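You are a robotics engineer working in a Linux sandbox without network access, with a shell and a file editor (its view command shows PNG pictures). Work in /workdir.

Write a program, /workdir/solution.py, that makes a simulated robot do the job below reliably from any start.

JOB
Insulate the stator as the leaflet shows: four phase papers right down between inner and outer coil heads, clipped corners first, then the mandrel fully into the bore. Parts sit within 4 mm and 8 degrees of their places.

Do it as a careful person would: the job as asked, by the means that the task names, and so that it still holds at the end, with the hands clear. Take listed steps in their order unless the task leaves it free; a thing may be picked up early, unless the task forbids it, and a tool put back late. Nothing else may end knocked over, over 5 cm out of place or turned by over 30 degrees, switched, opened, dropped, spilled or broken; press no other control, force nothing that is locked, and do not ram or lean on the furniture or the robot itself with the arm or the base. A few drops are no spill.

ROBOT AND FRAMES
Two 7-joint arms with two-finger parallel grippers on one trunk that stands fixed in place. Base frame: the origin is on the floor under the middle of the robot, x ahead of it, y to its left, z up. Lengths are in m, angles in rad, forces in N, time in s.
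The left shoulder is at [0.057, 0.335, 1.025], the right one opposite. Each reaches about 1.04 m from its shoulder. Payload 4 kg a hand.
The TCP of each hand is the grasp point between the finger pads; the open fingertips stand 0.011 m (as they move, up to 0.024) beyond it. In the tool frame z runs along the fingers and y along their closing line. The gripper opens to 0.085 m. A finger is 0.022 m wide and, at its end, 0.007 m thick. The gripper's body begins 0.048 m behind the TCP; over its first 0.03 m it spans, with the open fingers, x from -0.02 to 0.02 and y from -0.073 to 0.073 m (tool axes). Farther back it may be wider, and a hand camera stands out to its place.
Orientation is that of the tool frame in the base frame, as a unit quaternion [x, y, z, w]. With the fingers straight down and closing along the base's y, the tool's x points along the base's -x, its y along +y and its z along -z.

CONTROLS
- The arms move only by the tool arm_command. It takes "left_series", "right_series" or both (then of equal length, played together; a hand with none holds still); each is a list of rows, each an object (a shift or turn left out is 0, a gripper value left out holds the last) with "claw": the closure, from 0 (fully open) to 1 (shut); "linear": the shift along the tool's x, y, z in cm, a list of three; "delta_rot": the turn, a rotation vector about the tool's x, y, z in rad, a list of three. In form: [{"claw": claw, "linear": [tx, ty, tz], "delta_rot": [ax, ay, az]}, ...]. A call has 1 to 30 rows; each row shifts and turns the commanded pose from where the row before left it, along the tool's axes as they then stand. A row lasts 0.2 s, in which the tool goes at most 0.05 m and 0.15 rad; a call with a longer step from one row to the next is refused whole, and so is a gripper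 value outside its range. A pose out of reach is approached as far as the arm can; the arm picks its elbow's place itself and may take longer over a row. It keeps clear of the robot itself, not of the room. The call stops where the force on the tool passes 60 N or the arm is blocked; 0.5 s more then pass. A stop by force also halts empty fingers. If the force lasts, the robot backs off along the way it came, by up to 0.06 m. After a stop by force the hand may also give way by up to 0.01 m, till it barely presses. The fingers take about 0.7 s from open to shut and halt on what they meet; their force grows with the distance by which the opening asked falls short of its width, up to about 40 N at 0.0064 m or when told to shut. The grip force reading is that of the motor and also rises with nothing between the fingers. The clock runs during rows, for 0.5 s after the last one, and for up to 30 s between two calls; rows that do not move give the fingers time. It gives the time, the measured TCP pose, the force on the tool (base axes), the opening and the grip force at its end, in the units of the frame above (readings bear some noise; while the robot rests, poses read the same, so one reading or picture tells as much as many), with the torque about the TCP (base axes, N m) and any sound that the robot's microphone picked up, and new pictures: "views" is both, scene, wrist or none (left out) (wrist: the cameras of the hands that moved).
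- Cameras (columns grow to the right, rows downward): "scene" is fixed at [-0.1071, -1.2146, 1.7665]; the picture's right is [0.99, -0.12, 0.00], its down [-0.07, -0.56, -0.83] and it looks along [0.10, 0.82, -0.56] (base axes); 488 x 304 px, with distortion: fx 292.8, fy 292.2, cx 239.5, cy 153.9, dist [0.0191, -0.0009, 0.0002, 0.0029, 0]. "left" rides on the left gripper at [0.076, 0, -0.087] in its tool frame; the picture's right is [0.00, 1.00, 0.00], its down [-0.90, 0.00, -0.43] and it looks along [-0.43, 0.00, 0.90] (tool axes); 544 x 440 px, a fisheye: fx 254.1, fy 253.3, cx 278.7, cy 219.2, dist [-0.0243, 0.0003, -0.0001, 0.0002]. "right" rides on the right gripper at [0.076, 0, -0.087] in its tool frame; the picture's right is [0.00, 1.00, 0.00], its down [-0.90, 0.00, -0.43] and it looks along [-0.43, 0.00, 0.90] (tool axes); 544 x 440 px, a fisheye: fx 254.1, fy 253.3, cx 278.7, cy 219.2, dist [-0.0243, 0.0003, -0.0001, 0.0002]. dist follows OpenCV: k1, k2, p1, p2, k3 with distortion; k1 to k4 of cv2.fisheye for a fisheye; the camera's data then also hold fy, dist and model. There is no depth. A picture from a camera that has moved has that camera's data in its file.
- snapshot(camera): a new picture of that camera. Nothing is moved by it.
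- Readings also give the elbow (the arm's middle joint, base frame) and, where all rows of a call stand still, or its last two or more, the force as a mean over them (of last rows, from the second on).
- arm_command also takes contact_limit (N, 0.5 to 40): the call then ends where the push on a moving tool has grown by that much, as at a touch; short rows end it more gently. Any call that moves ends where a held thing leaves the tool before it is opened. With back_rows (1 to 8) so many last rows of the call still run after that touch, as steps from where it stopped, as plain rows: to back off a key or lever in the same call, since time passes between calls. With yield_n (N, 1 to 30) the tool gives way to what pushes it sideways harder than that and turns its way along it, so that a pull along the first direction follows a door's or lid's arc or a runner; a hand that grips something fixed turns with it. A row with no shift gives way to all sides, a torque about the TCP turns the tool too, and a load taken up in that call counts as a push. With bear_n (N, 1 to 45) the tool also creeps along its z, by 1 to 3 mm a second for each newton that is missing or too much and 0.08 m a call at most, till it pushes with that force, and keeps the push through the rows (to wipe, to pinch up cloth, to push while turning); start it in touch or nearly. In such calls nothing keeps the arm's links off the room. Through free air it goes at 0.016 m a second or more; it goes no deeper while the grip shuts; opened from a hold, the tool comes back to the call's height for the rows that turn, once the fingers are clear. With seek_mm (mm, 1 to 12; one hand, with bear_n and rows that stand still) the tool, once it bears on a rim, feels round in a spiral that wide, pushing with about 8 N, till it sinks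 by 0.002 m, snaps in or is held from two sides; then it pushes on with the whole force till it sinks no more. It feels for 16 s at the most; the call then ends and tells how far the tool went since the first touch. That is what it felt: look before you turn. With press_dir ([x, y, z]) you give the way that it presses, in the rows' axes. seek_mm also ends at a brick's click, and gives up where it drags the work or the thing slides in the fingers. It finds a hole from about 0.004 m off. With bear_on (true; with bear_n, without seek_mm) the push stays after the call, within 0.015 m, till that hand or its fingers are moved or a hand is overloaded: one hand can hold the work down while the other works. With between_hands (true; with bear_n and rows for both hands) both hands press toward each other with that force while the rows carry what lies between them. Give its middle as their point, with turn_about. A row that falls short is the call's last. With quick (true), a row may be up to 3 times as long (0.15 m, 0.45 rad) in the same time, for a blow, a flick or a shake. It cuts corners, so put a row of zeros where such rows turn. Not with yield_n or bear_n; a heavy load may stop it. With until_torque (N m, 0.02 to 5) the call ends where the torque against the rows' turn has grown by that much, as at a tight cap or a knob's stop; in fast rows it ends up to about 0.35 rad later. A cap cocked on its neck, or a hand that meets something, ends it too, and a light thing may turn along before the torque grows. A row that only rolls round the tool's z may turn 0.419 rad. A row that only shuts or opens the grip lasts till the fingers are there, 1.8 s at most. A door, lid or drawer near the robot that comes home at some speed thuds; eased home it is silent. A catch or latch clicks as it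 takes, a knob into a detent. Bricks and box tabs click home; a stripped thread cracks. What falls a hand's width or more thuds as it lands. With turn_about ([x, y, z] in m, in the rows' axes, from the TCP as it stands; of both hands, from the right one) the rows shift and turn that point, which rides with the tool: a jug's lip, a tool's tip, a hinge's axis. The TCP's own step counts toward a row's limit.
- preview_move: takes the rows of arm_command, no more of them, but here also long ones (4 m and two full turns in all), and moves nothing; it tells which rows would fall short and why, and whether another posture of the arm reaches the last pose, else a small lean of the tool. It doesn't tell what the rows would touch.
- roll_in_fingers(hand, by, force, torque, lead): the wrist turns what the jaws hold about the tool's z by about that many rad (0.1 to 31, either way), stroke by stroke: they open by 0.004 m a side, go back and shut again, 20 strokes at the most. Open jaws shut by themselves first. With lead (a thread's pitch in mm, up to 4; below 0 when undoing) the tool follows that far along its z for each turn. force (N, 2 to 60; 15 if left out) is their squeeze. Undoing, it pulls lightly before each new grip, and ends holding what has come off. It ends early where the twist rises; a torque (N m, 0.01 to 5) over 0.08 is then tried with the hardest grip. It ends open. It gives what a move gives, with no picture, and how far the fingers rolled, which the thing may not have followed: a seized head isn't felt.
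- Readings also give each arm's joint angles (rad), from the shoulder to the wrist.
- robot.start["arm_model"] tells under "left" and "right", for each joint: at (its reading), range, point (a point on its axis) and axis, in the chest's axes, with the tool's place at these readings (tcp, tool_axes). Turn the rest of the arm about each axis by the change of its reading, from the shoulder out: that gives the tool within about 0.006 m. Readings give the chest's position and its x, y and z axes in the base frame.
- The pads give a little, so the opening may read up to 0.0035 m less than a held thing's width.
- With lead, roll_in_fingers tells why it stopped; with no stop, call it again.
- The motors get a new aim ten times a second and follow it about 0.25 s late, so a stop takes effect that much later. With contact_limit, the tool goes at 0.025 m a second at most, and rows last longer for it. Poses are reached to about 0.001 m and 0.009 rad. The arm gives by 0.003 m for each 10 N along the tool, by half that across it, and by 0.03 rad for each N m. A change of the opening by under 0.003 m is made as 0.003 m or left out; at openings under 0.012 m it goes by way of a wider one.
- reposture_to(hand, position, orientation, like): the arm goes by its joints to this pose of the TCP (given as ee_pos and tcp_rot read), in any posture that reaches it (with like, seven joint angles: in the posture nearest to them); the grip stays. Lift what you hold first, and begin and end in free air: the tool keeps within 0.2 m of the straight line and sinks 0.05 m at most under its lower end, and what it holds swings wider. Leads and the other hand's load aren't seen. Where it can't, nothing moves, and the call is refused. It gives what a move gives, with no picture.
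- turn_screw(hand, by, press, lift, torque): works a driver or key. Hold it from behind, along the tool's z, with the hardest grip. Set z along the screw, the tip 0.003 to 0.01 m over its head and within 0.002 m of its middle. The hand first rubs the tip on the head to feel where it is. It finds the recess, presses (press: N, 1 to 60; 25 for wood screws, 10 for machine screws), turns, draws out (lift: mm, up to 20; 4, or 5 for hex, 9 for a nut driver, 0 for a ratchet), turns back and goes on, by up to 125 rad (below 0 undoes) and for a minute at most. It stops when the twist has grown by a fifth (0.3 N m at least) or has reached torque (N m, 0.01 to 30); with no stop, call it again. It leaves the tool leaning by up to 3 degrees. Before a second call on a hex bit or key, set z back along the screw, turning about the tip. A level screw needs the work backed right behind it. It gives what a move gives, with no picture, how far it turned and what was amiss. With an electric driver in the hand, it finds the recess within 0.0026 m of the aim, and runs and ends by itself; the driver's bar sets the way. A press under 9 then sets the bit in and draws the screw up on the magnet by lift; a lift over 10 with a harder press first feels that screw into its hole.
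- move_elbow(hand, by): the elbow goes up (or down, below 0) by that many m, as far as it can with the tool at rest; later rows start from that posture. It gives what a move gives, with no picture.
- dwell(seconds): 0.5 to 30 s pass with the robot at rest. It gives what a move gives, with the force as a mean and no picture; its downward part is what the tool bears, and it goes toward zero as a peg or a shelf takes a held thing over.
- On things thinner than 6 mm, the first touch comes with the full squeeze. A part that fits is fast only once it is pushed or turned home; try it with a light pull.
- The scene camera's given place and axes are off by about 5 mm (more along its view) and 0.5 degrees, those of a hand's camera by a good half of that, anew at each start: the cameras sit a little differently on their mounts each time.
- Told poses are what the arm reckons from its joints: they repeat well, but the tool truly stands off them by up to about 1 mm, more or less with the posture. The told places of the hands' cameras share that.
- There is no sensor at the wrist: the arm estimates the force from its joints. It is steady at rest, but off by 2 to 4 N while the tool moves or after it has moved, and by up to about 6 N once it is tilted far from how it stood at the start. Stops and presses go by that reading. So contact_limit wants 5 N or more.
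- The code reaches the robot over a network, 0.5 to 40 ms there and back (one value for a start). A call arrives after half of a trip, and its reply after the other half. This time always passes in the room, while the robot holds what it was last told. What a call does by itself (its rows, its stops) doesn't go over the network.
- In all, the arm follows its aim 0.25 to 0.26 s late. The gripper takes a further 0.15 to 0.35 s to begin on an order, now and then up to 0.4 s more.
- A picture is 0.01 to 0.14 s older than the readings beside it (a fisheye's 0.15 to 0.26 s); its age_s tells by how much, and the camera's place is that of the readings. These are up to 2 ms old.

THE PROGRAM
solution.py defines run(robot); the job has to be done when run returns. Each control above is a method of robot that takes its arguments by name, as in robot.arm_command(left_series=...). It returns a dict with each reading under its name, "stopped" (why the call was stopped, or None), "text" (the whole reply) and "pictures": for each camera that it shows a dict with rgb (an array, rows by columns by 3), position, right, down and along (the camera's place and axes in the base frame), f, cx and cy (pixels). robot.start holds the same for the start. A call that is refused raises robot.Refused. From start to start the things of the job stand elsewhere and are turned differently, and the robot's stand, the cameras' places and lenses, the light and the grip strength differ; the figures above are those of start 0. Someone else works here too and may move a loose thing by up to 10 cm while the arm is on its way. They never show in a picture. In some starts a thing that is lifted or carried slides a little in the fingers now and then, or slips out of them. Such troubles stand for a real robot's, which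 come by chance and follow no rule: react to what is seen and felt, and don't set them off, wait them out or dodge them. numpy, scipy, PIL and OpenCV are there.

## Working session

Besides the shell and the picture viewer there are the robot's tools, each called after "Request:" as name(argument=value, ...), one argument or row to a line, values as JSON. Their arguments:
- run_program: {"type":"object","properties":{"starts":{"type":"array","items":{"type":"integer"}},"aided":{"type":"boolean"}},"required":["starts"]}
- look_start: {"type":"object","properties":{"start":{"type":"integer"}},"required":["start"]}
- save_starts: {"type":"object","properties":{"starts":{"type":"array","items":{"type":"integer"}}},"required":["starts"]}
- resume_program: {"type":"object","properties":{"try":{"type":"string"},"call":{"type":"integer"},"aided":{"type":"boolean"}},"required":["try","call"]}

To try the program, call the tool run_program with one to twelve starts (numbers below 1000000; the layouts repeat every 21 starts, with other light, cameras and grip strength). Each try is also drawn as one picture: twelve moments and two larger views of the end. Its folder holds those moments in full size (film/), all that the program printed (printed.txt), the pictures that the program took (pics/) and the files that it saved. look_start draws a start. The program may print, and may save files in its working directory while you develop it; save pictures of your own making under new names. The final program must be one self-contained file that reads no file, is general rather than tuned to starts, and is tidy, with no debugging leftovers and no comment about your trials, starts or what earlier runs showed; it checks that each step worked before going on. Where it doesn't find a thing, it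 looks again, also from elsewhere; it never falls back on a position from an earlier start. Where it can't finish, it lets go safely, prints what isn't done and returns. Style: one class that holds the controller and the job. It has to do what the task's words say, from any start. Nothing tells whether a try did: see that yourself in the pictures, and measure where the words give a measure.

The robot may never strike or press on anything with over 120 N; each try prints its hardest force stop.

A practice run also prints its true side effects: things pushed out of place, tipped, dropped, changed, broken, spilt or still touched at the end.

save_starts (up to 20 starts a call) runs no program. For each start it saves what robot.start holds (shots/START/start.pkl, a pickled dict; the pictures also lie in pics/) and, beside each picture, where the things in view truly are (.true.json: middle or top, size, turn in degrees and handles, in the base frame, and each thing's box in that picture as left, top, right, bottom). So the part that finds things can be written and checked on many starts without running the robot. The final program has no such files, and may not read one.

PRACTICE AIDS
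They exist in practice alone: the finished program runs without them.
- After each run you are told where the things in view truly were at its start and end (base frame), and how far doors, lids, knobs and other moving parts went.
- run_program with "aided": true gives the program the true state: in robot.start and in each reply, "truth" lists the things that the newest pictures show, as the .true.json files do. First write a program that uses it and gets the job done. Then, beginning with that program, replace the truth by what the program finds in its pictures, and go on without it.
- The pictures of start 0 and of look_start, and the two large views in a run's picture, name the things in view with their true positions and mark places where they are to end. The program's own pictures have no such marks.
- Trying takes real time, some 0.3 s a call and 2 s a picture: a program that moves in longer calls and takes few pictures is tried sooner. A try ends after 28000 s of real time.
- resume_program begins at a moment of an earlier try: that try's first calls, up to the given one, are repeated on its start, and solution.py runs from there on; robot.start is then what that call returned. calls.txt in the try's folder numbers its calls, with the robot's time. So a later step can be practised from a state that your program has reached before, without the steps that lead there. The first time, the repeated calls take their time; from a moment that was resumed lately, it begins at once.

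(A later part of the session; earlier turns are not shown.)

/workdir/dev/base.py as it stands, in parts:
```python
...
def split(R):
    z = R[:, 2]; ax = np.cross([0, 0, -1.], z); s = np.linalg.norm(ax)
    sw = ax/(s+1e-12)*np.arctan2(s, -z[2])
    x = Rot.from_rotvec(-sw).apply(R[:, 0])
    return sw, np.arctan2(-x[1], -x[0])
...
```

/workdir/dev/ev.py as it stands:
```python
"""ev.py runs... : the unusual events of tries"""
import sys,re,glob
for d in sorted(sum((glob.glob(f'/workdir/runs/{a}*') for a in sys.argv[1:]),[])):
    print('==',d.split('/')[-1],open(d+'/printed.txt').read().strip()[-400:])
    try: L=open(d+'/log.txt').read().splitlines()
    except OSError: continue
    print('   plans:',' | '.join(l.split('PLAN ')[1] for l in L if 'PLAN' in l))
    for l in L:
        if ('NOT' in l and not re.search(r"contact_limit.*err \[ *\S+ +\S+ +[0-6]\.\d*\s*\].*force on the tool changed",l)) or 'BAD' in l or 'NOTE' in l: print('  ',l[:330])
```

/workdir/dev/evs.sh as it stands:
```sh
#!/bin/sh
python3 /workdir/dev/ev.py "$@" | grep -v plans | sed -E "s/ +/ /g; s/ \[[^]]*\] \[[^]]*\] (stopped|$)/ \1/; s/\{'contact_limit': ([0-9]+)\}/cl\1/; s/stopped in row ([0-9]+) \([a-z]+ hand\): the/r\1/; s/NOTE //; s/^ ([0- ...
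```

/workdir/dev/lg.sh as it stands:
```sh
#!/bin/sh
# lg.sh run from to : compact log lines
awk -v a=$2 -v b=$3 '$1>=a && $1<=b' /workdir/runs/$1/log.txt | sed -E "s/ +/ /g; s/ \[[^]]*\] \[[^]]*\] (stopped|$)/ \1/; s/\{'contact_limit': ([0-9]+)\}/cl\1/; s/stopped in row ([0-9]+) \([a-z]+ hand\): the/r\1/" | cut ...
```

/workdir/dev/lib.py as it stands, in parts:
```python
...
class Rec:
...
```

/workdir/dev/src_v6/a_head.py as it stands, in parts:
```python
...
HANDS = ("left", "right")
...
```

```bash
cd /workdir && dev/evs.sh 043 | grep -vE "cl14|play (right|left) [45] NOT \[ ?0.[5-8][0-9]* +-?0.[0-9]+ +0.9[45]" | cut -c1-150 | awk '/^==/{n=0} n++<22'
```

```text
== 043_start210 ERR [1.1, 0.3, 2.1, 0.3] 0.5 todo [] time 628.2 calls 362
38 grip off [ 3. 0. -0.] lean 18 tip 14.4
69 play left 17 NOT [ 0.663 -0.07 0.96 ] err [-100.5 253.6 -28.9] 1.147 [0.1, 0.6, 0.8] 0.0 r5 held thing left the tool
82 inspect failed right 0
177 stray [0.5467 0.1949 0.7667] up [ 0.98 0.02 -0.2 ] yaw 155
177 scoop 16.3 right tip [45. 23. 4.] dir [-0.2 0.6 0.8] serve 100
211 stray [0.536 0.198 0.7689] up [ 1. -0.01 -0.02] yaw 172
211 scoop 16.8 left tip [50. -8. 32.] dir [ 0. -0.6 -0.8] serve 3
231 stray [0.5458 0.1947 0.7683] up [ 1. -0. -0.02] yaw 170
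231 scoop 18.2 right tip [50. 8. 32.] dir [-0. 0.6 -0.8] serve 158
236 unwind right [0.5 0.18 1.01] [0.4 0.3 1.7] [ 1.3 0.5 0.5 1.9 -0.1 -0.2 -2.3] -> [ 1.3 0.5 0.5 1.9 -0.1 -0.2 -2.3] [0.001 0.005]
239 play right 70 NOT [ 0.39 -0.455 1.125] err [ 20.1 135.4 -26. ] 1.579 [0.9, 0.9, 0.2] 0.02 
240 play right 3 NOT [ 0.41 -0.32 1.149] err [ -2. 1.4 -42.5] 0.0 [0.1, 0.3, -0.9] 0.02 
243 unwind right [0.5 0.18 1.01] [0.4 0.3 1.7] [ 1.3 0.5 0.4 1.9 -0.3 -0.2 -2.1] -> [ 1.3 0.5 0.4 1.9 -0.3 -0.2 -2.1] [0.006 0.004]
255 laid [array([ 0.4995, -0.0207, 0.74 ])]
263 stray [ 0.498 -0.0146 0.7444] up [-1. -0.02 0.01] yaw 161
263 scoop 2.8 left tip [45. 22. 26.] dir [ 0.3 -0.7 -0.6] serve 0
286 grip off [-2. 0. -3.] lean 53 tip 15.6
319 play right 18 NOT [ 0.67 -0.021 0.995] err [ -28.5 -269.5 -53. ] 1.012 [-0.2, 1.8, 1.2] 0.0 r4 held thing left the tool
332 inspect failed bore
== 043_start211 ERR [0.9, 1.3, 1.1, 1.1] 1.1 todo [] time 508.7 calls 317
32 play right 34 NOT [ 0.619 -0.119 0.96 ] err [ 15.2 106.9 0.6] 1.775 [0.0, -0.5, 2.7] 0.0 r18 held thing left the tool
45 inspect failed near 0
197 nudged to [0.5731 0.0089 0.748 ]
213 nudged to [0.567 0.0434 0.748 ]
222 stray [0.589 0.0444 0.7562] up [0.83 0.22 0.51] yaw 107
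222 scoop 3.3 left tip [ 45. -25. 29.] dir [-0.1 -0.3 -0.9] serve 0
241 grip off [-4. 1. 4.] lean 21 tip 30.3
277 play right 14 NOT [ 0.668 -0.12 0.995] err [ 76.5 -149.8 -16. ] 0.337 [-0.1, -0.3, 0.1] 0.0 r6 held thing left the tool
290 inspect failed bore
== 043_start212 ERR [2.0, 0.3, 1.2, 1.2] 1.1 todo [] time 298.7 calls 197
124 grip off [ 4. -1. -0.] lean 15 tip 15.0
130 grip off [-3. 0. 6.] lean 14 tip 21.6
135 grip off [-3. 0. 8.] lean 13 tip 29.8
== 043_start213 Stopped: no paper could be put into the left gap. Not put in: the paper of the left gap, the mandrel.
ERR [0.3, 0.3, 1.9, 66.3] 232.4 todo ['left', 'mandrel'] time 1459.7 calls 864
142 inspect failed left 0
== 043_start214 ERR [0.3, 0.3, 0.7, 0.3] 0.5 todo [] time 506.7 calls 338
30 play left 37 NOT [0.673 0.036 0.96 ] err [-42.3 81.3 -0.1] 1.572 [1.1, 0.5, -1.9] 0.0 r23 held thing left the tool
43 inspect failed near 0
164 inspect failed far 1
176 shift far [-1. 2.3 0. ]
204 stray [0.5907 0.0907 0.7443] up [-1. 0.01 0.01] yaw -150
204 scoop 2.8 left tip [45. 22. 26.] dir [ 0.3 -0.7 -0.6] serve 0
270 play right 17 NOT [0.722 0.03 0.995] err [ 12.4 -113.9 -0.1] 0.067 [0.9, 2.5, 4.0] 0.0 r13 held thing left the tool
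283 inspect failed bore
297 play right 14 NOT [0.722 0.03 0.995] err [ 19.6 -154.4 0.8] 0.218 [-1.3, 2.4, 2.4] 0.03 r7 held thing left the tool
310 inspect failed bore
== 043_start215 ERR [2.1, 1.1, 1.1, 1.3] 0.5 todo [] time 310.0 calls 200
91 play left 5 NOT [0.636 0.21 0.823] err [0.2 0.4 0.6] 0.007 [-0.3, -0.4, 0.3] 0.0 r5 held thing left the tool
104 inspect failed far 0
== 043_start216 ERR [1.2, 1.1, 0.7, 1.2] 1.1 todo [] time 341.5 calls 235
170 inspect failed far 1
183 shift far [-1.3 2.2 0. ]
== 043_start217 ERR [1.6, 1.1, 1.1, 1.2] 1.1 todo [] time 331.9 calls 212
51 unwind right [ 0.61 -0.27 1. ] [0.6 1.1 1.6] [-0.8 1. -1.6 1.4 0.8 1.2 0.6] -> [-0.2 0.5 -0.1 1.5 -0.5 1.1 1.5] [0.001 0.002]
106 grip off [-2. -0. 8.] lean 21 tip 24.3
134 grip off [-3. -0. 18.] lean 14 tip 32.6
162 inspect failed left 1
173 shift left [-3.6 -1.6 0. ]
== 043_start218 ERR [2.0, 0.3, 1.2, 0.7] 1.1 todo [] time 497.9 calls 321
32 play left 35 NOT [0.62 0.033 0.96 ] err [-4.9 61.8 0.4] 1.125 [1.0, 1.9, -0.8] 0.0 r25 held thing left the tool
45 inspect failed near 0
171 inspect failed far 1
182 shift far [-0.6 2.1 0. ]
210 stray [0.5351 0.0884 0.7437] up [-1. -0.02 0. ] yaw 63
210 scoop 10.2 left tip [45. 22. 26.] dir [ 0.3 -0.7 -0.6] serve 2
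258 inspect failed left 1
269 shift left [3.2 0.1 0. ]
== 043_start219 ERR [1.3, 1.0, 0.7, 0.3] 1.1 todo [] time 828.8 calls 489
129 play right 18 NOT [ 0.665 -0.072 0.96 ] err [-27.2 48.4 0.8] 0.502 [0.6, 0.6, -1.6] 0.0 r14 held thing left the tool
142 inspect failed left 0
166 stray [0.6425 0.0012 0.7506] up [-0.89 0.45 0. ] yaw 60
166 scoop 0.6 left tip [45. 22. 26.] dir [ 0.3 -0.7 -0.6] serve 0
198 grip off [ 8. 1. -2.] lean 52 tip 8.5
201 play left 44 NOT [ 0.469 -0.138 0.96 ] err [6.9 1.4 0.6] 0.183 [-0.1, -0.6, 1.5] 0.0 r13 held thing left the tool
203 laid []
216 inspect failed left 0
241 stray [ 0.49 -0.1305 0.746 ] up [-1. -0.06 -0.01] yaw 91
241 scoop 7.8 right tip [ 45. -25. 29.] dir [-0.1 -0.3 -0.9] serve 0
260 stray [ 0.4856 -0.1338 0.7459] up [-1. -0.01 -0.01] yaw 76
260 scoop 13.8 right tip [ 45. -22. 16.] dir [0.3 0.7 0.6] serve 100
273 play right 12 NOT [ 0.526 -0.282 0.96 ] err [-22.9 126.3 -57. ] 0.389 [0.3, -0.1, -4.1] 0.0 r5 held thing left the tool
275 laid []
299 stray [ 0.4842 -0.1483 0.7457] up [-1. -0.04 0.03] yaw 52
299 scoop 3.3 left tip [45. 22. 26.] dir [ 0.3 -0.7 -0.6] serve 0
312 play left 20 NOT [ 0.631 -0.083 0.96 ] err [-150.5 -34.9 0.6] 1.558 [0.4, 0.4, 0.7] 0.0 r6 held thing left the tool
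325 inspect failed left 0
350 unwind right [ 0.48 -0.2 0.99] [0.5 1.1 1.5] [-0.7 0.8 -1.5 1.7 0.7 1.2 0.6] -> [ 0.3 0.3 0.2 1.7 -0.4 1.1 1.5] [0.001 0.007]
353 stray [ 0.4905 -0.1232 0.7472] up [-1. -0.05 -0.07] yaw 33
353 scoop 12.4 right tip [ 48. -15. 8.] dir [0.4 0.9 0. ] serve 100
== 043_start220 ERR [2.1, 2.1, 0.3, 1.3] 1.5 todo [] time 291.2 calls 188
== 043_start225 ERR [1.0, 0.9, 1.3, 2.0] 1.1 todo [] time 386.0 calls 235
51 stray [ 0.7206 -0.4249 0.7763] up [ 0.09 -0. 1. ] yaw 107
51 scoop 0.6 right tip [45. 25. 29.] dir [-0.1 0.3 -0.9] serve 107
70 grip off [-3. -1. 7.] lean 20 tip 32.7
112 stray [ 0.7145 -0.3936 0.7746] up [0.11 0.01 0.99] yaw 113
112 scoop 1.9 right tip [45. 25. 29.] dir [-0.1 0.3 -0.9] serve 107
130 grip off [-0. -1. 4.] lean 17 tip 27.8
```

```bash
cd /workdir && dev/lg.sh 043_start213 14 22 170 | grep -vE "stator ok|play"; echo ...; dev/lg.sh 043_start213 118 200 170 | grep -vE "stator ok|0\.872|0\.88 |0\.864|play" | head -50; echo; echo == 225;  dev/lg.sh 043_start225 14 52 170 | grep -vE "stator ok|play" | head -40
```

```text
 16 31.8 spot ring [(0.92, [0.667, -0.077])]
 20 36.2 spot board [(0.76, [0.671, 0.185]), (0.74, [0.403, -0.087]), (0.67, [0.967, 0.017])]
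 20 36.2 match holder [0.6756 0.1878 0.752 ] yaw 29.2 tilt 0.0 c 65 l 0.86 moved [ 5.4 -0.4 0. ] [ 0. 0. -0.8] TRUE-est [-0.6 1.2 0. ] 29.0 0
 20 36.2 match curved [0.6251 0.1595 0.77 ] yaw 29.0 tilt 0.0 c 78 l 0.96 moved [ 1. -0. 0.] [ 0. 0. -0.2] TRUE-est [-1.1 0.5 0. ] 29.0 0
 20 36.2 match curved [0.6602 0.1792 0.77 ] yaw 28.9 tilt 0.0 c 71 l 0.94 moved [ 1.2 -0. 0. ] [ 0. 0. -0.3] TRUE-est [-1.2 0.8 0. ] 29.0 0
 20 36.2 match curved [0.6953 0.1989 0.77 ] yaw 28.7 tilt 0.0 c 74 l 0.94 moved [1.4 0. 0. ] [ 0. 0. -0.5] TRUE-est [-1.3 0.1 0. ] 29.0 0
 20 36.2 match curved [0.7297 0.2179 0.77 ] yaw 29.1 tilt 0.0 c 52 l 0.88 moved [ 0.8 -0.1 0. ] [ 0. 0. -0.1] TRUE-est [-1.7 1.1 0. ] 29.0 0
 20 36.2 match curved [0.7296 0.218 0.77 ] yaw -150.6 tilt 0.0 c 33 l 0.56 moved [-3.1 -0. 0. ] [0. 0. 0.2] TRUE-est [-1.6 1. 0. ] 29.0 0
 20 36.2 PLAN near left 1 lean 15 at -5
...
124 196.6 INSPECT ['far'] 1
124 196.6 PLAN left left 0 lean 20 at 7
142 223.4 NOTE inspect failed left 0
146 227.6 spot board [(0.95, [0.67, 0.185]), (0.86, [0.534, -0.291]), (0.46, [0.722, -0.199])]
146 227.6 match holder [0.6686 0.1862 0.752 ] yaw 28.8 tilt 0.0 c 59 l 0.98 moved [-0.5 1.4 0. ] [ 0. 0. -0.4] TRUE-est [1.4 0.8 0. ] 29.0 0
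146 227.6 match curved [0.6548 0.1797 0.77 ] yaw 29.4 tilt 0.0 c 8 l 0.55 moved [3.5 1. 0. ] [0. 0. 0.5] TRUE-est [34.2 17.3 0. ] 29.0 0
146 227.6 match curved [0.6881 0.1962 0.77 ] yaw 27.9 tilt 0.0 c 78 l 0.95 moved [ 0.7 -0.7 0. ] [ 0. 0. -0.9] TRUE-est [0.9 0.8 0. ] 29.0 0
150 232.3 spot board [(0.97, [0.67, 0.185]), (0.71, [0.51, -0.311]), (0.56, [0.666, -0.175])]
150 232.3 match holder [0.6694 0.1857 0.752 ] yaw 28.8 tilt 0.0 c 57 l 0.97 moved [-0.1 0.6 0. ] [ 0. 0. -0.1] TRUE-est [0.6 1.3 0. ] 29.0 0
150 232.3 match curved [0.6882 0.1972 0.77 ] yaw 29.0 tilt 0.0 c 69 l 0.94 moved [0.9 1.1 0. ] [0. 0. 0.2] TRUE-est [ 0.8 -0.2 0. ] 29.0 0
154 236.9 spot board [(0.87, [0.666, 0.185]), (0.8, [0.538, -0.287]), (0.4, [0.578, -0.215])]
154 236.9 match holder [0.668 0.185 0.752] yaw 28.8 tilt 0.0 c 62 l 0.96 moved [ 1.9 -1.4 0. ] [0. 0. 0.] TRUE-est [2. 2. 0.] 29.0 0
154 236.9 match curved [0.6875 0.1957 0.77 ] yaw 28.6 tilt 0.0 c 89 l 0.95 moved [ 1. -0. 0.] [ 0. 0. -0.2] TRUE-est [1.5 1.3 0. ] 29.0 0
154 236.9 match curved [0.6883 0.1963 0.77 ] yaw -151.6 tilt 0.0 c 61 l 0.66 moved [-4.4 -0.2 0. ] [ 0. 0. -0.3] TRUE-est [0.7 0.7 0. ] 29.0 0
158 242.9 spot board [(0.81, [0.67, 0.177]), (0.66, [0.946, -0.255]), (0.57, [0.774, -0.019])]
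158 242.9 match holder [0.6713 0.184 0.752 ] yaw 27.8 tilt 0.0 c 51 l 0.81 moved [4.6 5.1 0. ] [ 0. 0. -1.]
158 242.9 match curved [0.6893 0.1941 0.77 ] yaw 27.8 tilt 0.0 c 84 l 0.89 moved [-0.6 0.5 0. ] [ 0. 0. -0.1] TRUE-est [-0.3 2.9 0. ] 29.0 0
158 242.9 match curved [0.688 0.197 0.77 ] yaw -152.2 tilt 0.0 c 75 l 0.78 moved [-2. -3.7 0. ] [ 0. 0. -0.1] TRUE-est [ 1. -0. 0.] 29.0 0
158 242.9 spot patch [(0.67, [0.793, -0.248]), (0.55, [0.631, -0.221])]
158 242.9 spot patch [(0.84, [0.613, -0.296]), (0.83, [0.661, -0.293]), (0.59, [0.55, -0.233])]
158 242.9 spot patch [(0.85, [0.709, 0.214])]
158 242.9 spot patch [(0.98, [0.757, -0.068]), (0.97, [0.697, 0.007]), (0.97, [0.703, 0.247]), (0.89, [0.865, 0.031]), (0.84, [0.862, -0.011])]
166 259.4 spot patch []
166 259.4 spot patch []
170 264.9 spot board [(0.95, [0.67, 0.185]), (0.85, [0.534, -0.291]), (0.5, [0.678, -0.211])]
170 264.9 match holder [0.6688 0.1863 0.752 ] yaw 28.8 tilt 0.0 c 64 l 0.98 moved [-0.4 1.3 0. ] [0. 0. 1.] TRUE-est [1.2 0.7 0. ] 29.0 0
170 264.9 match curved [0.6209 0.1613 0.77 ] yaw 28.5 tilt 0.0 c 17 l 0.59 moved [4.8 1.2 0. ] [ 0. 0. -0.3] TRUE-est [68.1 35.7 0. ] 29.0 0
170 264.9 match curved [0.6883 0.1964 0.77 ] yaw 27.9 tilt 0.0 c 81 l 0.95 moved [ 0.8 -0.6 0. ] [ 0. 0. -0.9] TRUE-est [0.7 0.6 0. ] 29.0 0
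174 269.1 spot board [(0.96, [0.674, 0.185]), (0.72, [0.514, -0.307]), (0.58, [0.626, -0.155])]
174 269.1 match holder [0.6697 0.1859 0.752 ] yaw 28.7 tilt 0.0 c 59 l 0.97 moved [-3.2 2.6 0. ] [ 0. 0. -0.1] TRUE-est [0.3 1.1 0. ] 29.0 0
174 269.1 match curved [0.6882 0.1978 0.77 ] yaw 29.0 tilt 0.0 c 77 l 0.93 moved [0.7 1.5 0. ] [0. 0. 0.3] TRUE-est [ 0.8 -0.8 0. ] 29.0 0
178 273.7 spot board [(0.87, [0.666, 0.185]), (0.77, [0.538, -0.283]), (0.38, [0.582, -0.215])]
178 273.7 match holder [0.6681 0.1848 0.752 ] yaw 28.8 tilt 0.0 c 64 l 0.96 moved [ 1.9 -1.5 0. ] [0. 0. 0.1] TRUE-est [1.9 2.2 0. ] 29.0 0
178 273.7 match curved [0.6877 0.1954 0.77 ] yaw 28.2 tilt 0.0 c 91 l 0.95 moved [ 1.1 -0.2 0. ] [ 0. 0. -0.6] TRUE-est [1.3 1.6 0. ] 29.0 0
178 273.7 match curved [0.6885 0.1961 0.77 ] yaw -151.8 tilt 0.0 c 63 l 0.66 moved [-4.5 -0.1 0. ] [ 0. 0. -0.6] TRUE-est [0.5 0.9 0. ] 29.0 0
182 279.7 spot board [(0.81, [0.67, 0.177]), (0.66, [0.942, -0.255]), (0.56, [0.778, -0.019])]
182 279.7 match holder [0.6714 0.1841 0.752 ] yaw 28.1 tilt 0.0 c 41 l 0.80 moved [4.7 5.2 0. ] [ 0. 0. -0.6]
182 279.7 match curved [0.6893 0.1938 0.77 ] yaw 27.9 tilt 0.0 c 67 l 0.89 moved [-0.8 0.2 0. ] [ 0. 0. -0.2] TRUE-est [-0.3 3.2 0. ] 29.0 0
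182 279.7 match curved [0.688 0.1971 0.77 ] yaw -151.9 tilt 0.0 c 58 l 0.78 moved [-1.9 -3.6 0. ] [ 0. 0. -0.] TRUE-est [ 1. -0.1 0. ] 29.0 0
182 279.7 spot patch [(0.7, [0.796, -0.245]), (0.6, [0.634, -0.215]), (0.3, [0.703, 0.184])]
182 279.7 spot patch [(0.85, [0.619, -0.296]), (0.82, [0.661, -0.29]), (0.57, [0.553, -0.23]), (0.31, [0.712, -0.239])]
182 279.7 spot patch [(0.87, [0.706, 0.217])]
182 279.7 spot patch [(0.98, [0.757, -0.068]), (0.97, [0.706, 0.241]), (0.96, [0.694, 0.001]), (0.9, [0.865, 0.028]), (0.82, [0.859, -0.014]), (0.36, [0.703, 0.04])]
190 294.6 spot patch []
190 294.6 spot patch []
198 311.2 spot patch []
198 311.2 spot patch [(0.44, [0.692, 0.212])]
198 311.2 spot board [(0.97, [0.67, 0.185]), (0.38, [0.598, 0.149]), (0.33, [0.742, 0.221])]
198 311.2 match holder [0.6689 0.1858 0.752 ] yaw 28.8 tilt 0.0 c 63 l 0.97 moved [-0.4 0.9 0. ] [0. 0. 0.6] TRUE-est [1.1 1.2 0. ] 29.0 0
198 311.2 stray fit [0.6917 0.2123 0.748 ] [0.42 0.24 0.18 0.38]

== 225
 15 29.6 spot ring [(0.92, [0.561, -0.452])]
 19 34.0 spot board [(0.8, [0.301, -0.889]), (0.67, [0.709, -0.397]), (0.63, [0.489, -0.721])]
 19 34.0 match holder [ 0.2826 -0.9081 0.752 ] yaw 60.6 tilt 0.0 c 42 l 0.82 moved [-26.7 0.8 0. ] [ 0. 0. 12.6] TRUE-est [431.4 505.1 0. ] -72.0 0
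 19 34.0 match curved [ 0.293 -0.8899 0.77 ] yaw 60.6 tilt 0.0 c 9 l 0.67 moved [-0.3 -0.1 0. ] [0. 0. 0.] TRUE-est [440. 427.9 0. ] -72.0 0
 19 34.0 match curved [ 0.292 -0.8914 0.77 ] yaw -119.4 tilt 0.0 c 12 l 0.68 moved [-0.3 -0. 0. ] [0. 0. 0.1] TRUE-est [441. 429.4 0. ] -72.0 0
 23 39.0 spot board [(0.65, [0.305, -0.897]), (0.57, [0.597, -0.353]), (0.5, [0.493, -0.609])]
 27 43.5 spot board [(0.83, [0.529, -0.669]), (0.74, [0.317, -0.889]), (0.32, [0.137, -0.909])]
 27 43.5 match holder [ 0.3217 -0.892 0.752 ] yaw 135.3 tilt 0.0 c 29 l 0.64 moved [-5.4 -1.8 0. ] [0. 0. 8.7]
 27 43.5 spot patch [(0.86, [0.754, -0.486]), (0.55, [0.745, -0.441]), (0.5, [0.73, -0.396]), (0.42, [0.715, -0.351])]
 27 43.5 spot patch [(0.31, [0.73, -0.306])]
 27 43.5 spot patch []
 35 58.7 spot patch [(0.36, [0.725, -0.476])]
 35 58.7 spot patch []
 35 58.7 spot board [(0.81, [0.713, -0.405]), (0.6, [0.505, -0.633]), (0.32, [0.841, -0.617])]
 35 58.7 match holder [ 0.7136 -0.4039 0.752 ] yaw 108.1 tilt 0.0 c 50 l 0.95 moved [ 0.7 -0.8 0. ] [ 0. 0. -0.5] TRUE-est [0.4 0.9 0. ] -72.0 0
 35 58.7 stray fit [ 0.725 -0.4758 0.748 ] [ 0.1 0.19 0.25 -0.04]
 43 77.4 spot patch [(0.68, [0.731, -0.488]), (0.34, [0.719, -0.431])]
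 43 77.4 spot patch []
 43 77.4 spot board [(0.81, [0.713, -0.401]), (0.34, [0.685, -0.325]), (0.31, [0.525, -0.593])]
 43 77.4 match holder [ 0.7138 -0.4042 0.752 ] yaw 108.0 tilt 0.0 c 50 l 0.91 moved [-3.5 0.4 0. ] [ 0. 0. -0.] TRUE-est [0.2 1.2 0. ] -72.0 0
 43 77.4 stray fit [ 0.731 -0.4878 0.748 ] [ 0.03 0.35 0.39 -0.08]
 51 95.9 spot patch [(0.66, [0.734, -0.443]), (0.37, [0.704, -0.395])]
 51 95.9 spot patch [(0.45, [0.701, -0.443])]
 51 95.9 spot board [(0.79, [0.713, -0.401]), (0.31, [0.657, -0.341])]
 51 95.9 match holder [ 0.7139 -0.404 0.752 ] yaw 108.0 tilt 0.0 c 50 l 0.89 moved [-3.4 0.2 0. ] [ 0. 0. -0.] TRUE-est [0.1 1. 0. ] -72.0 0
 51 95.9 stray fit [ 0.734 -0.4428 0.748 ] [0.81 0.4 0.32 0.85]
 51 95.9 TRUE-est [ 0.4 0.9 -6.3] 0
 51 95.9 NOTE stray [ 0.7206 -0.4249 0.7763] up [ 0.09 -0. 1. ] yaw 107
 51 95.9 NOTE scoop 0.6 right tip [45. 25. 29.] dir [-0.1 0.3 -0.9] serve 107 z [ 0.2 0.2 -0.9] push [ 4. -6. 0.]
```

```bash
cd /workdir && cat > dev/t32.py <<'EOF'
exec(open('/workdir/dev/lib.py').read())
# when did the holder move, and where were the hands then
for n in [d.split('/')[-1] for p in sys.argv[1:] for d in sorted(glob.glob(f'/workdir/runs/{p}*'))]:
    R=Rec(n); last=None
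    for c,(name,kw,r) in enumerate(R.log):
        H=[t for t in r.get('truth',[]) if 'holder' in t['name']]
        if H:
            v=np.r_[H[0]['centre'][:2],H[0]['yaw']]
            if last is not None and norm(v[:2]-last[0][:2])>0.0025: print(n,last[1],c,name,list(kw),(1000*(v[:2]-last[0][:2])).round(),v[2]-last[0][2],[r.get(h+'_ee_pos') for h in HANDS if h+'_series' in kw])
            last=v,c
EOF
python3 dev/t32.py 043 039 041 034
```

```text
043_start210 217 218 arm_command ['left_series', 'contact_limit'] [ 8. -3.] 0.0 [[0.5205, 0.2066, 0.793]]
043_start210 304 305 arm_command ['left_series'] [ 186. -694.] -66.0 [[0.5608, -0.2054, 0.9536]]
043_start210 324 325 arm_command ['right_series'] [-186.  694.] 66.0 [[0.5174, 0.0395, 0.9466]]
043_start210 332 333 arm_command ['right_series'] [ 186. -694.] -66.0 [[0.546, -0.2968, 0.9628]]
043_start210 347 348 arm_command ['right_series'] [-186.  694.] 66.0 [[0.6693, -0.0213, 0.9946]]
043_start210 356 357 arm_command ['right_series'] [ 186. -694.] -66.0 [[0.6299, -0.1792, 0.9476]]
043_start211 57 58 arm_command ['right_series'] [ 108. -672.] -81.0 [[0.6282, -0.3289, 0.9544]]
043_start211 62 63 arm_command ['right_series'] [-108.  672.] 81.0 [[0.6638, 0.0439, 0.9605]]
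043_start211 105 106 arm_command ['right_series'] [-3.  1.] 0.0 [[0.6028, 0.0643, 0.7925]]
043_start211 211 212 arm_command ['right_series', 'contact_limit'] [0. 4.] -3.0 [[0.5861, 0.0253, 0.7655]]
043_start211 265 268 arm_command ['right_series'] [ 114. -678.] -78.0 [[0.745, -0.2696, 0.9599]]
043_start211 278 279 arm_command ['right_series'] [-114.  678.] 78.0 [[0.6076, -0.2711, 0.9463]]
043_start211 295 296 arm_command ['right_series'] [ 114. -678.] -78.0 [[0.7422, -0.2696, 0.9601]]
043_start211 303 304 arm_command ['right_series'] [-114.  678.] 78.0 [[0.668, -0.1208, 0.9955]]
043_start212 173 174 arm_command ['right_series'] [ 168. -740.] -75.0 [[0.7112, -0.2251, 0.9599]]
043_start212 182 183 arm_command ['right_series'] [-168.  740.] 75.0 [[0.6203, -0.0703, 0.9953]]
043_start212 191 192 arm_command ['right_series'] [ 168. -740.] -75.0 [[0.5756, -0.2251, 0.9474]]
043_start214 261 262 arm_command ['right_series'] [ 223. -681.] -101.0 [[0.748, -0.2013, 0.9593]]
043_start214 269 270 arm_command ['right_series'] [-223.  681.] 101.0 [[0.7342, -0.0843, 0.9949]]
043_start214 271 272 arm_command ['right_series'] [ 223. -681.] -101.0 [[0.6887, -0.1293, 0.9467]]
043_start214 275 276 arm_command ['right_series'] [-223.  681.] 101.0 [[0.5691, 0.0856, 0.9458]]
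043_start214 283 284 arm_command ['right_series'] [ 223. -681.] -101.0 [[0.6368, -0.2222, 0.954]]
043_start214 302 303 arm_command ['right_series'] [-223.  681.] 101.0 [[0.5687, 0.0864, 0.9475]]
043_start214 310 311 arm_command ['right_series'] [ 223. -681.] -101.0 [[0.6324, -0.1594, 0.9539]]
043_start214 323 324 arm_command ['right_series'] [-223.  681.] 101.0 [[0.7215, 0.0305, 0.9943]]
043_start214 332 333 arm_command ['right_series'] [ 223. -681.] -101.0 [[0.6884, -0.1292, 0.9474]]
043_start215 176 177 arm_command ['left_series'] [ 198. -676.] -75.0 [[0.5522, -0.1963, 0.9605]]
043_start215 186 187 arm_command ['left_series'] [-198.  676.] 75.0 [[0.6709, 0.0291, 0.9955]]
043_start216 213 214 arm_command ['right_series'] [ 136. -667.] -104.0 [[0.6542, -0.1512, 0.9589]]
043_start216 221 222 arm_command ['right_series'] [-136.  667.] 104.0 [[0.6681, 0.0306, 0.9941]]
043_start217 185 186 arm_command ['right_series'] [ 217. -649.] -110.0 [[0.4768, -0.3414, 0.9694]]
043_start217 186 187 arm_command ['right_series'] [-217.  649.] 110.0 [[0.4771, -0.341, 0.9693]]
043_start217 190 191 arm_command ['right_series'] [ 217. -649.] -110.0 [[0.5568, -0.3471, 0.9595]]
043_start217 198 199 arm_command ['right_series'] [-217.  649.] 110.0 [[0.6701, -0.1206, 0.9946]]
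043_start218 299 300 arm_command ['right_series'] [ 155. -662.] -84.0 [[0.7241, -0.1738, 0.9604]]
043_start218 307 308 arm_command ['right_series'] [-155.  662.] 84.0 [[0.6691, 0.0301, 0.9941]]
043_start219 154 155 arm_command ['right_series'] [ 224. -626.] -112.0 [[0.6289, -0.3294, 0.9531]]
043_start219 158 159 arm_command ['right_series'] [-224.  626.] 112.0 [[0.5629, 0.0379, 0.9393]]
043_start219 185 186 arm_command ['left_series', 'contact_limit'] [-3. -1.] 0.0 [[0.6339, 0.0326, 0.7806]]
043_start219 287 288 arm_command ['right_series'] [ 228. -625.] -112.0 [[0.6291, -0.3293, 0.9526]]
043_start219 291 292 arm_command ['right_series'] [-228.  625.] 112.0 [[0.4252, -0.1098, 0.9399]]
043_start219 378 379 arm_command ['right_series'] [ 228. -625.] -112.0 [[0.6272, -0.3287, 0.9546]]
043_start219 382 383 arm_command ['right_series'] [-228.  625.] 112.0 [[0.4331, -0.0646, 0.9408]]
043_start219 461 462 arm_command ['right_series'] [ 228. -625.] -112.0 [[0.6403, -0.3442, 0.9539]]
043_start219 474 475 arm_command ['right_series'] [-228.  625.] 112.0 [[0.6676, -0.121, 0.995]]
043_start220 165 166 arm_command ['right_series'] [ 189. -727.] -70.0 [[0.769, -0.2943, 0.9595]]
043_start220 173 174 arm_command ['right_series'] [-189.  727.] 70.0 [[0.6697, -0.0706, 0.9945]]
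043_start220 181 182 arm_command ['right_series'] [ 189. -727.] -70.0 [[0.6206, -0.2243, 0.9431]]
043_start225 19 20 arm_command ['right_series'] [-424. -467.] -63.0 [[0.4389, -0.6118, 0.9622]]
043_start225 23 28 arm_command ['right_series'] [424. 467.] 63.0 [[0.7209, -0.3951, 0.9392]]
043_start225 59 60 arm_command ['right_series'] [ 6. -7.] -2.0 [[0.7445, -0.4298, 0.8099]]
043_start225 88 89 arm_command ['right_series'] [-430. -460.] -61.0 [[0.438, -0.612, 0.9628]]
043_start225 92 97 arm_command ['right_series'] [430. 460.] 61.0 [[0.6992, -0.3252, 0.9407]]
043_start225 119 120 arm_command ['right_series'] [ 4. -8.] -3.0 [[0.7397, -0.4022, 0.8062]]
043_start225 120 121 arm_command ['right_series'] [0. 3.] 0.0 [[0.7396, -0.4012, 0.8259]]
043_start225 206 207 arm_command ['right_series'] [-435. -455.] -58.0 [[0.4469, -0.5936, 0.9695]]
043_start225 211 212 arm_command ['right_series'] [435. 455.] 58.0 [[0.5053, -0.6264, 0.9605]]
039_start63 160 161 arm_command ['left_series'] [ 188. -693.] -66.0 [[0.5531, -0.1994, 0.9434]]
039_start63 164 166 arm_command ['right_series'] [-188.  693.] 66.0 [[0.6008, 0.0296, 0.9617]]
039_start63 178 179 arm_command ['right_series'] [ 188. -693.] -66.0 [[0.6412, -0.2896, 0.9607]]
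039_start63 186 187 arm_command ['right_series'] [-188.  693.] 66.0 [[0.6699, -0.0208, 0.9945]]
039_start63 194 195 arm_command ['right_series'] [ 188. -693.] -66.0 [[0.632, -0.1792, 0.9472]]
039_start64 167 170 arm_command ['right_series'] [ 110. -673.] -81.0 [[0.7462, -0.2688, 0.9588]]
039_start64 178 179 arm_command ['right_series'] [-110.  673.] 81.0 [[0.6692, -0.1196, 0.9958]]
039_start65 231 232 arm_command ['right_series'] [ 165. -738.] -77.0 [[0.7125, -0.2256, 0.9608]]
039_start65 239 240 arm_command ['right_series'] [-165.  738.] 77.0 [[0.6201, -0.0708, 0.9952]]
039_start65 247 248 arm_command ['right_series'] [ 165. -738.] -77.0 [[0.5745, -0.2256, 0.9455]]
039_start66 41 42 arm_command ['left_series'] [-3. -1.] 0.0 [[0.6612, 0.1762, 0.793]]
039_start66 191 198 arm_command ['right_series'] [ 104. -744.] -118.0 [[0.5405, -0.2496, 0.9601]]
039_start66 206 207 arm_command ['right_series'] [-104.  744.] 118.0 [[0.6692, -0.0718, 0.9941]]
039_start66 215 216 arm_command ['right_series'] [ 104. -744.] -118.0 [[0.619, -0.2261, 0.9457]]
039_start67 162 163 arm_command ['right_series'] [ 224. -683.] -100.0 [[0.7469, -0.1993, 0.9605]]
039_start67 172 173 arm_command ['right_series'] [-224.  683.] 100.0 [[0.7201, 0.0303, 0.9951]]
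039_start67 180 181 arm_command ['right_series'] [ 224. -683.] -100.0 [[0.6866, -0.1281, 0.9459]]
039_start68 464 465 arm_command ['left_series'] [ 202. -675.] -76.0 [[0.5509, -0.1995, 0.9596]]
039_start68 468 469 arm_command ['left_series'] [-202.  675.] 76.0 [[0.4751, -0.117, 0.9538]]
039_start68 473 474 arm_command ['left_series'] [ 202. -675.] -76.0 [[0.6089, -0.1449, 0.9608]]
039_start68 481 482 arm_command ['left_series'] [-202.  675.] 76.0 [[0.6709, 0.0269, 0.9952]]
039_start69 173 174 arm_command ['right_series'] [ 138. -666.] -105.0 [[0.6558, -0.1519, 0.9601]]
039_start69 181 182 arm_command ['right_series'] [-138.  666.] 105.0 [[0.6691, 0.0306, 0.9949]]
039_start70 165 166 arm_command ['right_series'] [ 216. -652.] -109.0 [[0.5588, -0.346, 0.9598]]
039_start70 174 175 arm_command ['right_series'] [-216.  652.] 109.0 [[0.671, -0.121, 0.9949]]
041_start73 300 301 arm_command ['left_series'] [ 193. -727.] -71.0 [[0.6682, -0.2107, 0.9397]]
041_start73 304 306 arm_command ['right_series'] [-193.  727.] 71.0 [[0.6019, -0.0134, 0.9626]]
041_start73 318 319 arm_command ['right_series'] [ 193. -727.] -71.0 [[0.7669, -0.2952, 0.9606]]
041_start73 326 327 arm_command ['right_series'] [-193.  727.] 71.0 [[0.6695, -0.0708, 0.9958]]
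041_start73 334 335 arm_command ['right_series'] [ 193. -727.] -71.0 [[0.62, -0.225, 0.9431]]
041_start74 266 267 arm_command ['left_series'] [ 186. -650.] -101.0 [[0.6123, -0.1128, 0.961]]
041_start74 267 268 arm_command ['left_series'] [-186.  650.] 101.0 [[0.6125, -0.1132, 0.8858]]
041_start75 305 306 arm_command ['left_series'] [  97. -729.] -119.0 [[0.6102, -0.1661, 0.9431]]
041_start75 319 320 arm_command ['right_series'] [-97. 729.] 119.0 [[0.6704, -0.02, 0.9948]]
041_start75 327 328 arm_command ['right_series'] [  97. -729.] -119.0 [[0.6311, -0.1779, 0.9456]]
041_start89 237 238 arm_command ['left_series'] [ 202. -678.] -74.0 [[0.553, -0.1952, 0.9617]]
041_start89 247 248 arm_command ['left_series'] [-202.  678.] 74.0 [[0.6712, 0.0301, 0.9956]]
034_start56 199 200 arm_command ['right_series'] [ 102. -735.] -109.0 [[0.7172, -0.2138, 0.9588]]
034_start56 213 214 arm_command ['right_series'] [-102.  735.] 109.0 [[0.4715, -0.0063, 0.9461]]
034_start56 221 222 arm_command ['right_series'] [ 102. -735.] -109.0 [[0.6063, -0.2338, 0.9534]]
034_start56 236 237 arm_command ['right_series'] [-102.  735.] 109.0 [[0.6203, -0.0692, 0.9951]]
034_start56 245 246 arm_command ['right_series'] [ 102. -735.] -109.0 [[0.5746, -0.2263, 0.9463]]
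034_start57 141 142 arm_command ['right_series'] [-423. -467.] -63.0 [[0.4477, -0.5977, 0.9702]]
034_start57 146 147 arm_command ['right_series'] [423. 467.] 63.0 [[0.5072, -0.6274, 0.9602]]
034_start58 167 168 arm_command ['right_series'] [ 198. -622.] -109.0 [[0.5948, -0.3498, 0.9533]]
034_start58 182 183 arm_command ['right_series'] [-198.  622.] 109.0 [[0.7191, -0.1194, 0.9954]]
034_start58 203 204 arm_command ['right_series'] [ 198. -622.] -109.0 [[0.6039, -0.3531, 0.9534]]
034_start58 211 212 arm_command ['right_series'] [-198.  622.] 109.0 [[0.4588, -0.2034, 0.9757]]
034_start59 226 227 arm_command ['right_series'] [ 228. -675.] -81.0 [[0.5424, -0.1829, 0.9406]]
034_start59 232 233 arm_command ['right_series'] [-228.  675.] 81.0 [[0.5435, -0.1128, 0.9604]]
034_start59 249 250 arm_command ['right_series'] [ 228. -675.] -81.0 [[0.5428, -0.182, 0.9405]]
034_start59 254 255 arm_command ['right_series'] [-228.  675.] 81.0 [[0.4904, -0.0454, 0.9604]]
034_start59 270 271 arm_command ['right_series'] [ 228. -675.] -81.0 [[0.5431, -0.1821, 0.941]]
034_start59 276 277 arm_command ['right_series'] [-228.  675.] 81.0 [[0.5505, -0.1197, 0.9604]]
034_start59 293 294 arm_command ['right_series'] [ 228. -675.] -81.0 [[0.5432, -0.1822, 0.9407]]
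034_start59 298 299 arm_command ['right_series'] [-228.  675.] 81.0 [[0.4957, -0.0359, 0.9616]]
034_start59 314 315 arm_command ['right_series'] [ 228. -675.] -81.0 [[0.5434, -0.182, 0.9405]]
034_start59 320 321 arm_command ['right_series'] [-228.  675.] 81.0 [[0.5508, -0.1137, 0.9604]]
034_start59 337 338 arm_command ['right_series'] [ 228. -675.] -81.0 [[0.5427, -0.1829, 0.9399]]
034_start59 342 343 arm_command ['right_series'] [-228.  675.] 81.0 [[0.4902, -0.0458, 0.9604]]
034_start59 360 361 arm_command ['right_series'] [ 228. -675.] -81.0 [[0.542, -0.1829, 0.9407]]
034_start59 367 368 arm_command ['right_series'] [-228.  675.] 81.0 [[0.549, -0.1213, 0.7823]]
034_start59 384 385 arm_command ['right_series'] [ 228. -675.] -81.0 [[0.5436, -0.1825, 0.941]]
034_start59 389 390 arm_command ['right_series'] [-228.  675.] 81.0 [[0.4961, -0.0356, 0.9614]]
034_start59 405 406 arm_command ['right_series'] [ 228. -675.] -81.0 [[0.5431, -0.1829, 0.9409]]
034_start59 411 412 arm_command ['right_series'] [-228.  675.] 81.0 [[0.5541, -0.1159, 0.9602]]
034_start59 429 430 arm_command ['right_series'] [ 228. -675.] -81.0 [[0.5425, -0.1829, 0.9402]]
034_start59 434 435 arm_command ['right_series'] [-228.  675.] 81.0 [[0.4901, -0.0445, 0.96]]
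034_start59 450 451 arm_command ['right_series'] [ 228. -675.] -81.0 [[0.5433, -0.1831, 0.9407]]
034_start59 455 456 arm_command ['right_series'] [-228.  675.] 81.0 [[0.5052, -0.028, 0.9602]]
034_start59 472 473 arm_command ['right_series'] [ 228. -675.] -81.0 [[0.5428, -0.1829, 0.9396]]
034_start59 477 478 arm_command ['right_series'] [-228.  675.] 81.0 [[0.4977, -0.0283, 0.9601]]
034_start59 494 495 arm_command ['right_series'] [ 228. -675.] -81.0 [[0.5436, -0.1825, 0.9399]]
034_start59 499 500 arm_command ['right_series'] [-228.  675.] 81.0 [[0.5008, -0.0278, 0.9605]]
034_start59 516 517 arm_command ['right_series'] [ 228. -675.] -81.0 [[0.5422, -0.1835, 0.9405]]
034_start59 526 527 arm_command ['right_series'] [-228.  675.] 81.0 [[0.5502, -0.1179, 0.9605]]
034_start59 550 551 arm_command ['right_series'] [ 228. -675.] -81.0 [[0.7288, -0.1371, 0.9528]]
034_start59 554 555 arm_command ['right_series'] [-228.  675.] 81.0 [[0.4636, -0.001, 0.9401]]
034_start59 558 559 arm_command ['right_series'] [ 228. -675.] -81.0 [[0.5208, -0.1427, 0.9401]]
034_start59 562 565 arm_command ['left_series'] [-228.  675.] 81.0 [[0.5601, 0.0059, 0.9596]]
034_start60 204 205 arm_command ['left_series'] [ 169. -665.] -91.0 [[0.6133, -0.2072, 0.9601]]
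034_start60 213 214 arm_command ['left_series'] [-169.  665.] 91.0 [[0.7194, -0.0193, 0.9947]]
034_start61 151 152 arm_command ['left_series'] [  74. -664.] -86.0 [[0.5984, -0.1813, 0.9596]]
034_start61 159 160 arm_command ['left_series'] [-74. 664.] 86.0 [[0.6705, 0.0298, 0.9958]]
034_start62 172 173 arm_command ['right_series'] [ 167. -682.] -115.0 [[0.6334, -0.2574, 0.9594]]
034_start62 180 181 arm_command ['right_series'] [-167.  682.] 115.0 [[0.7197, -0.0201, 0.9943]]
```

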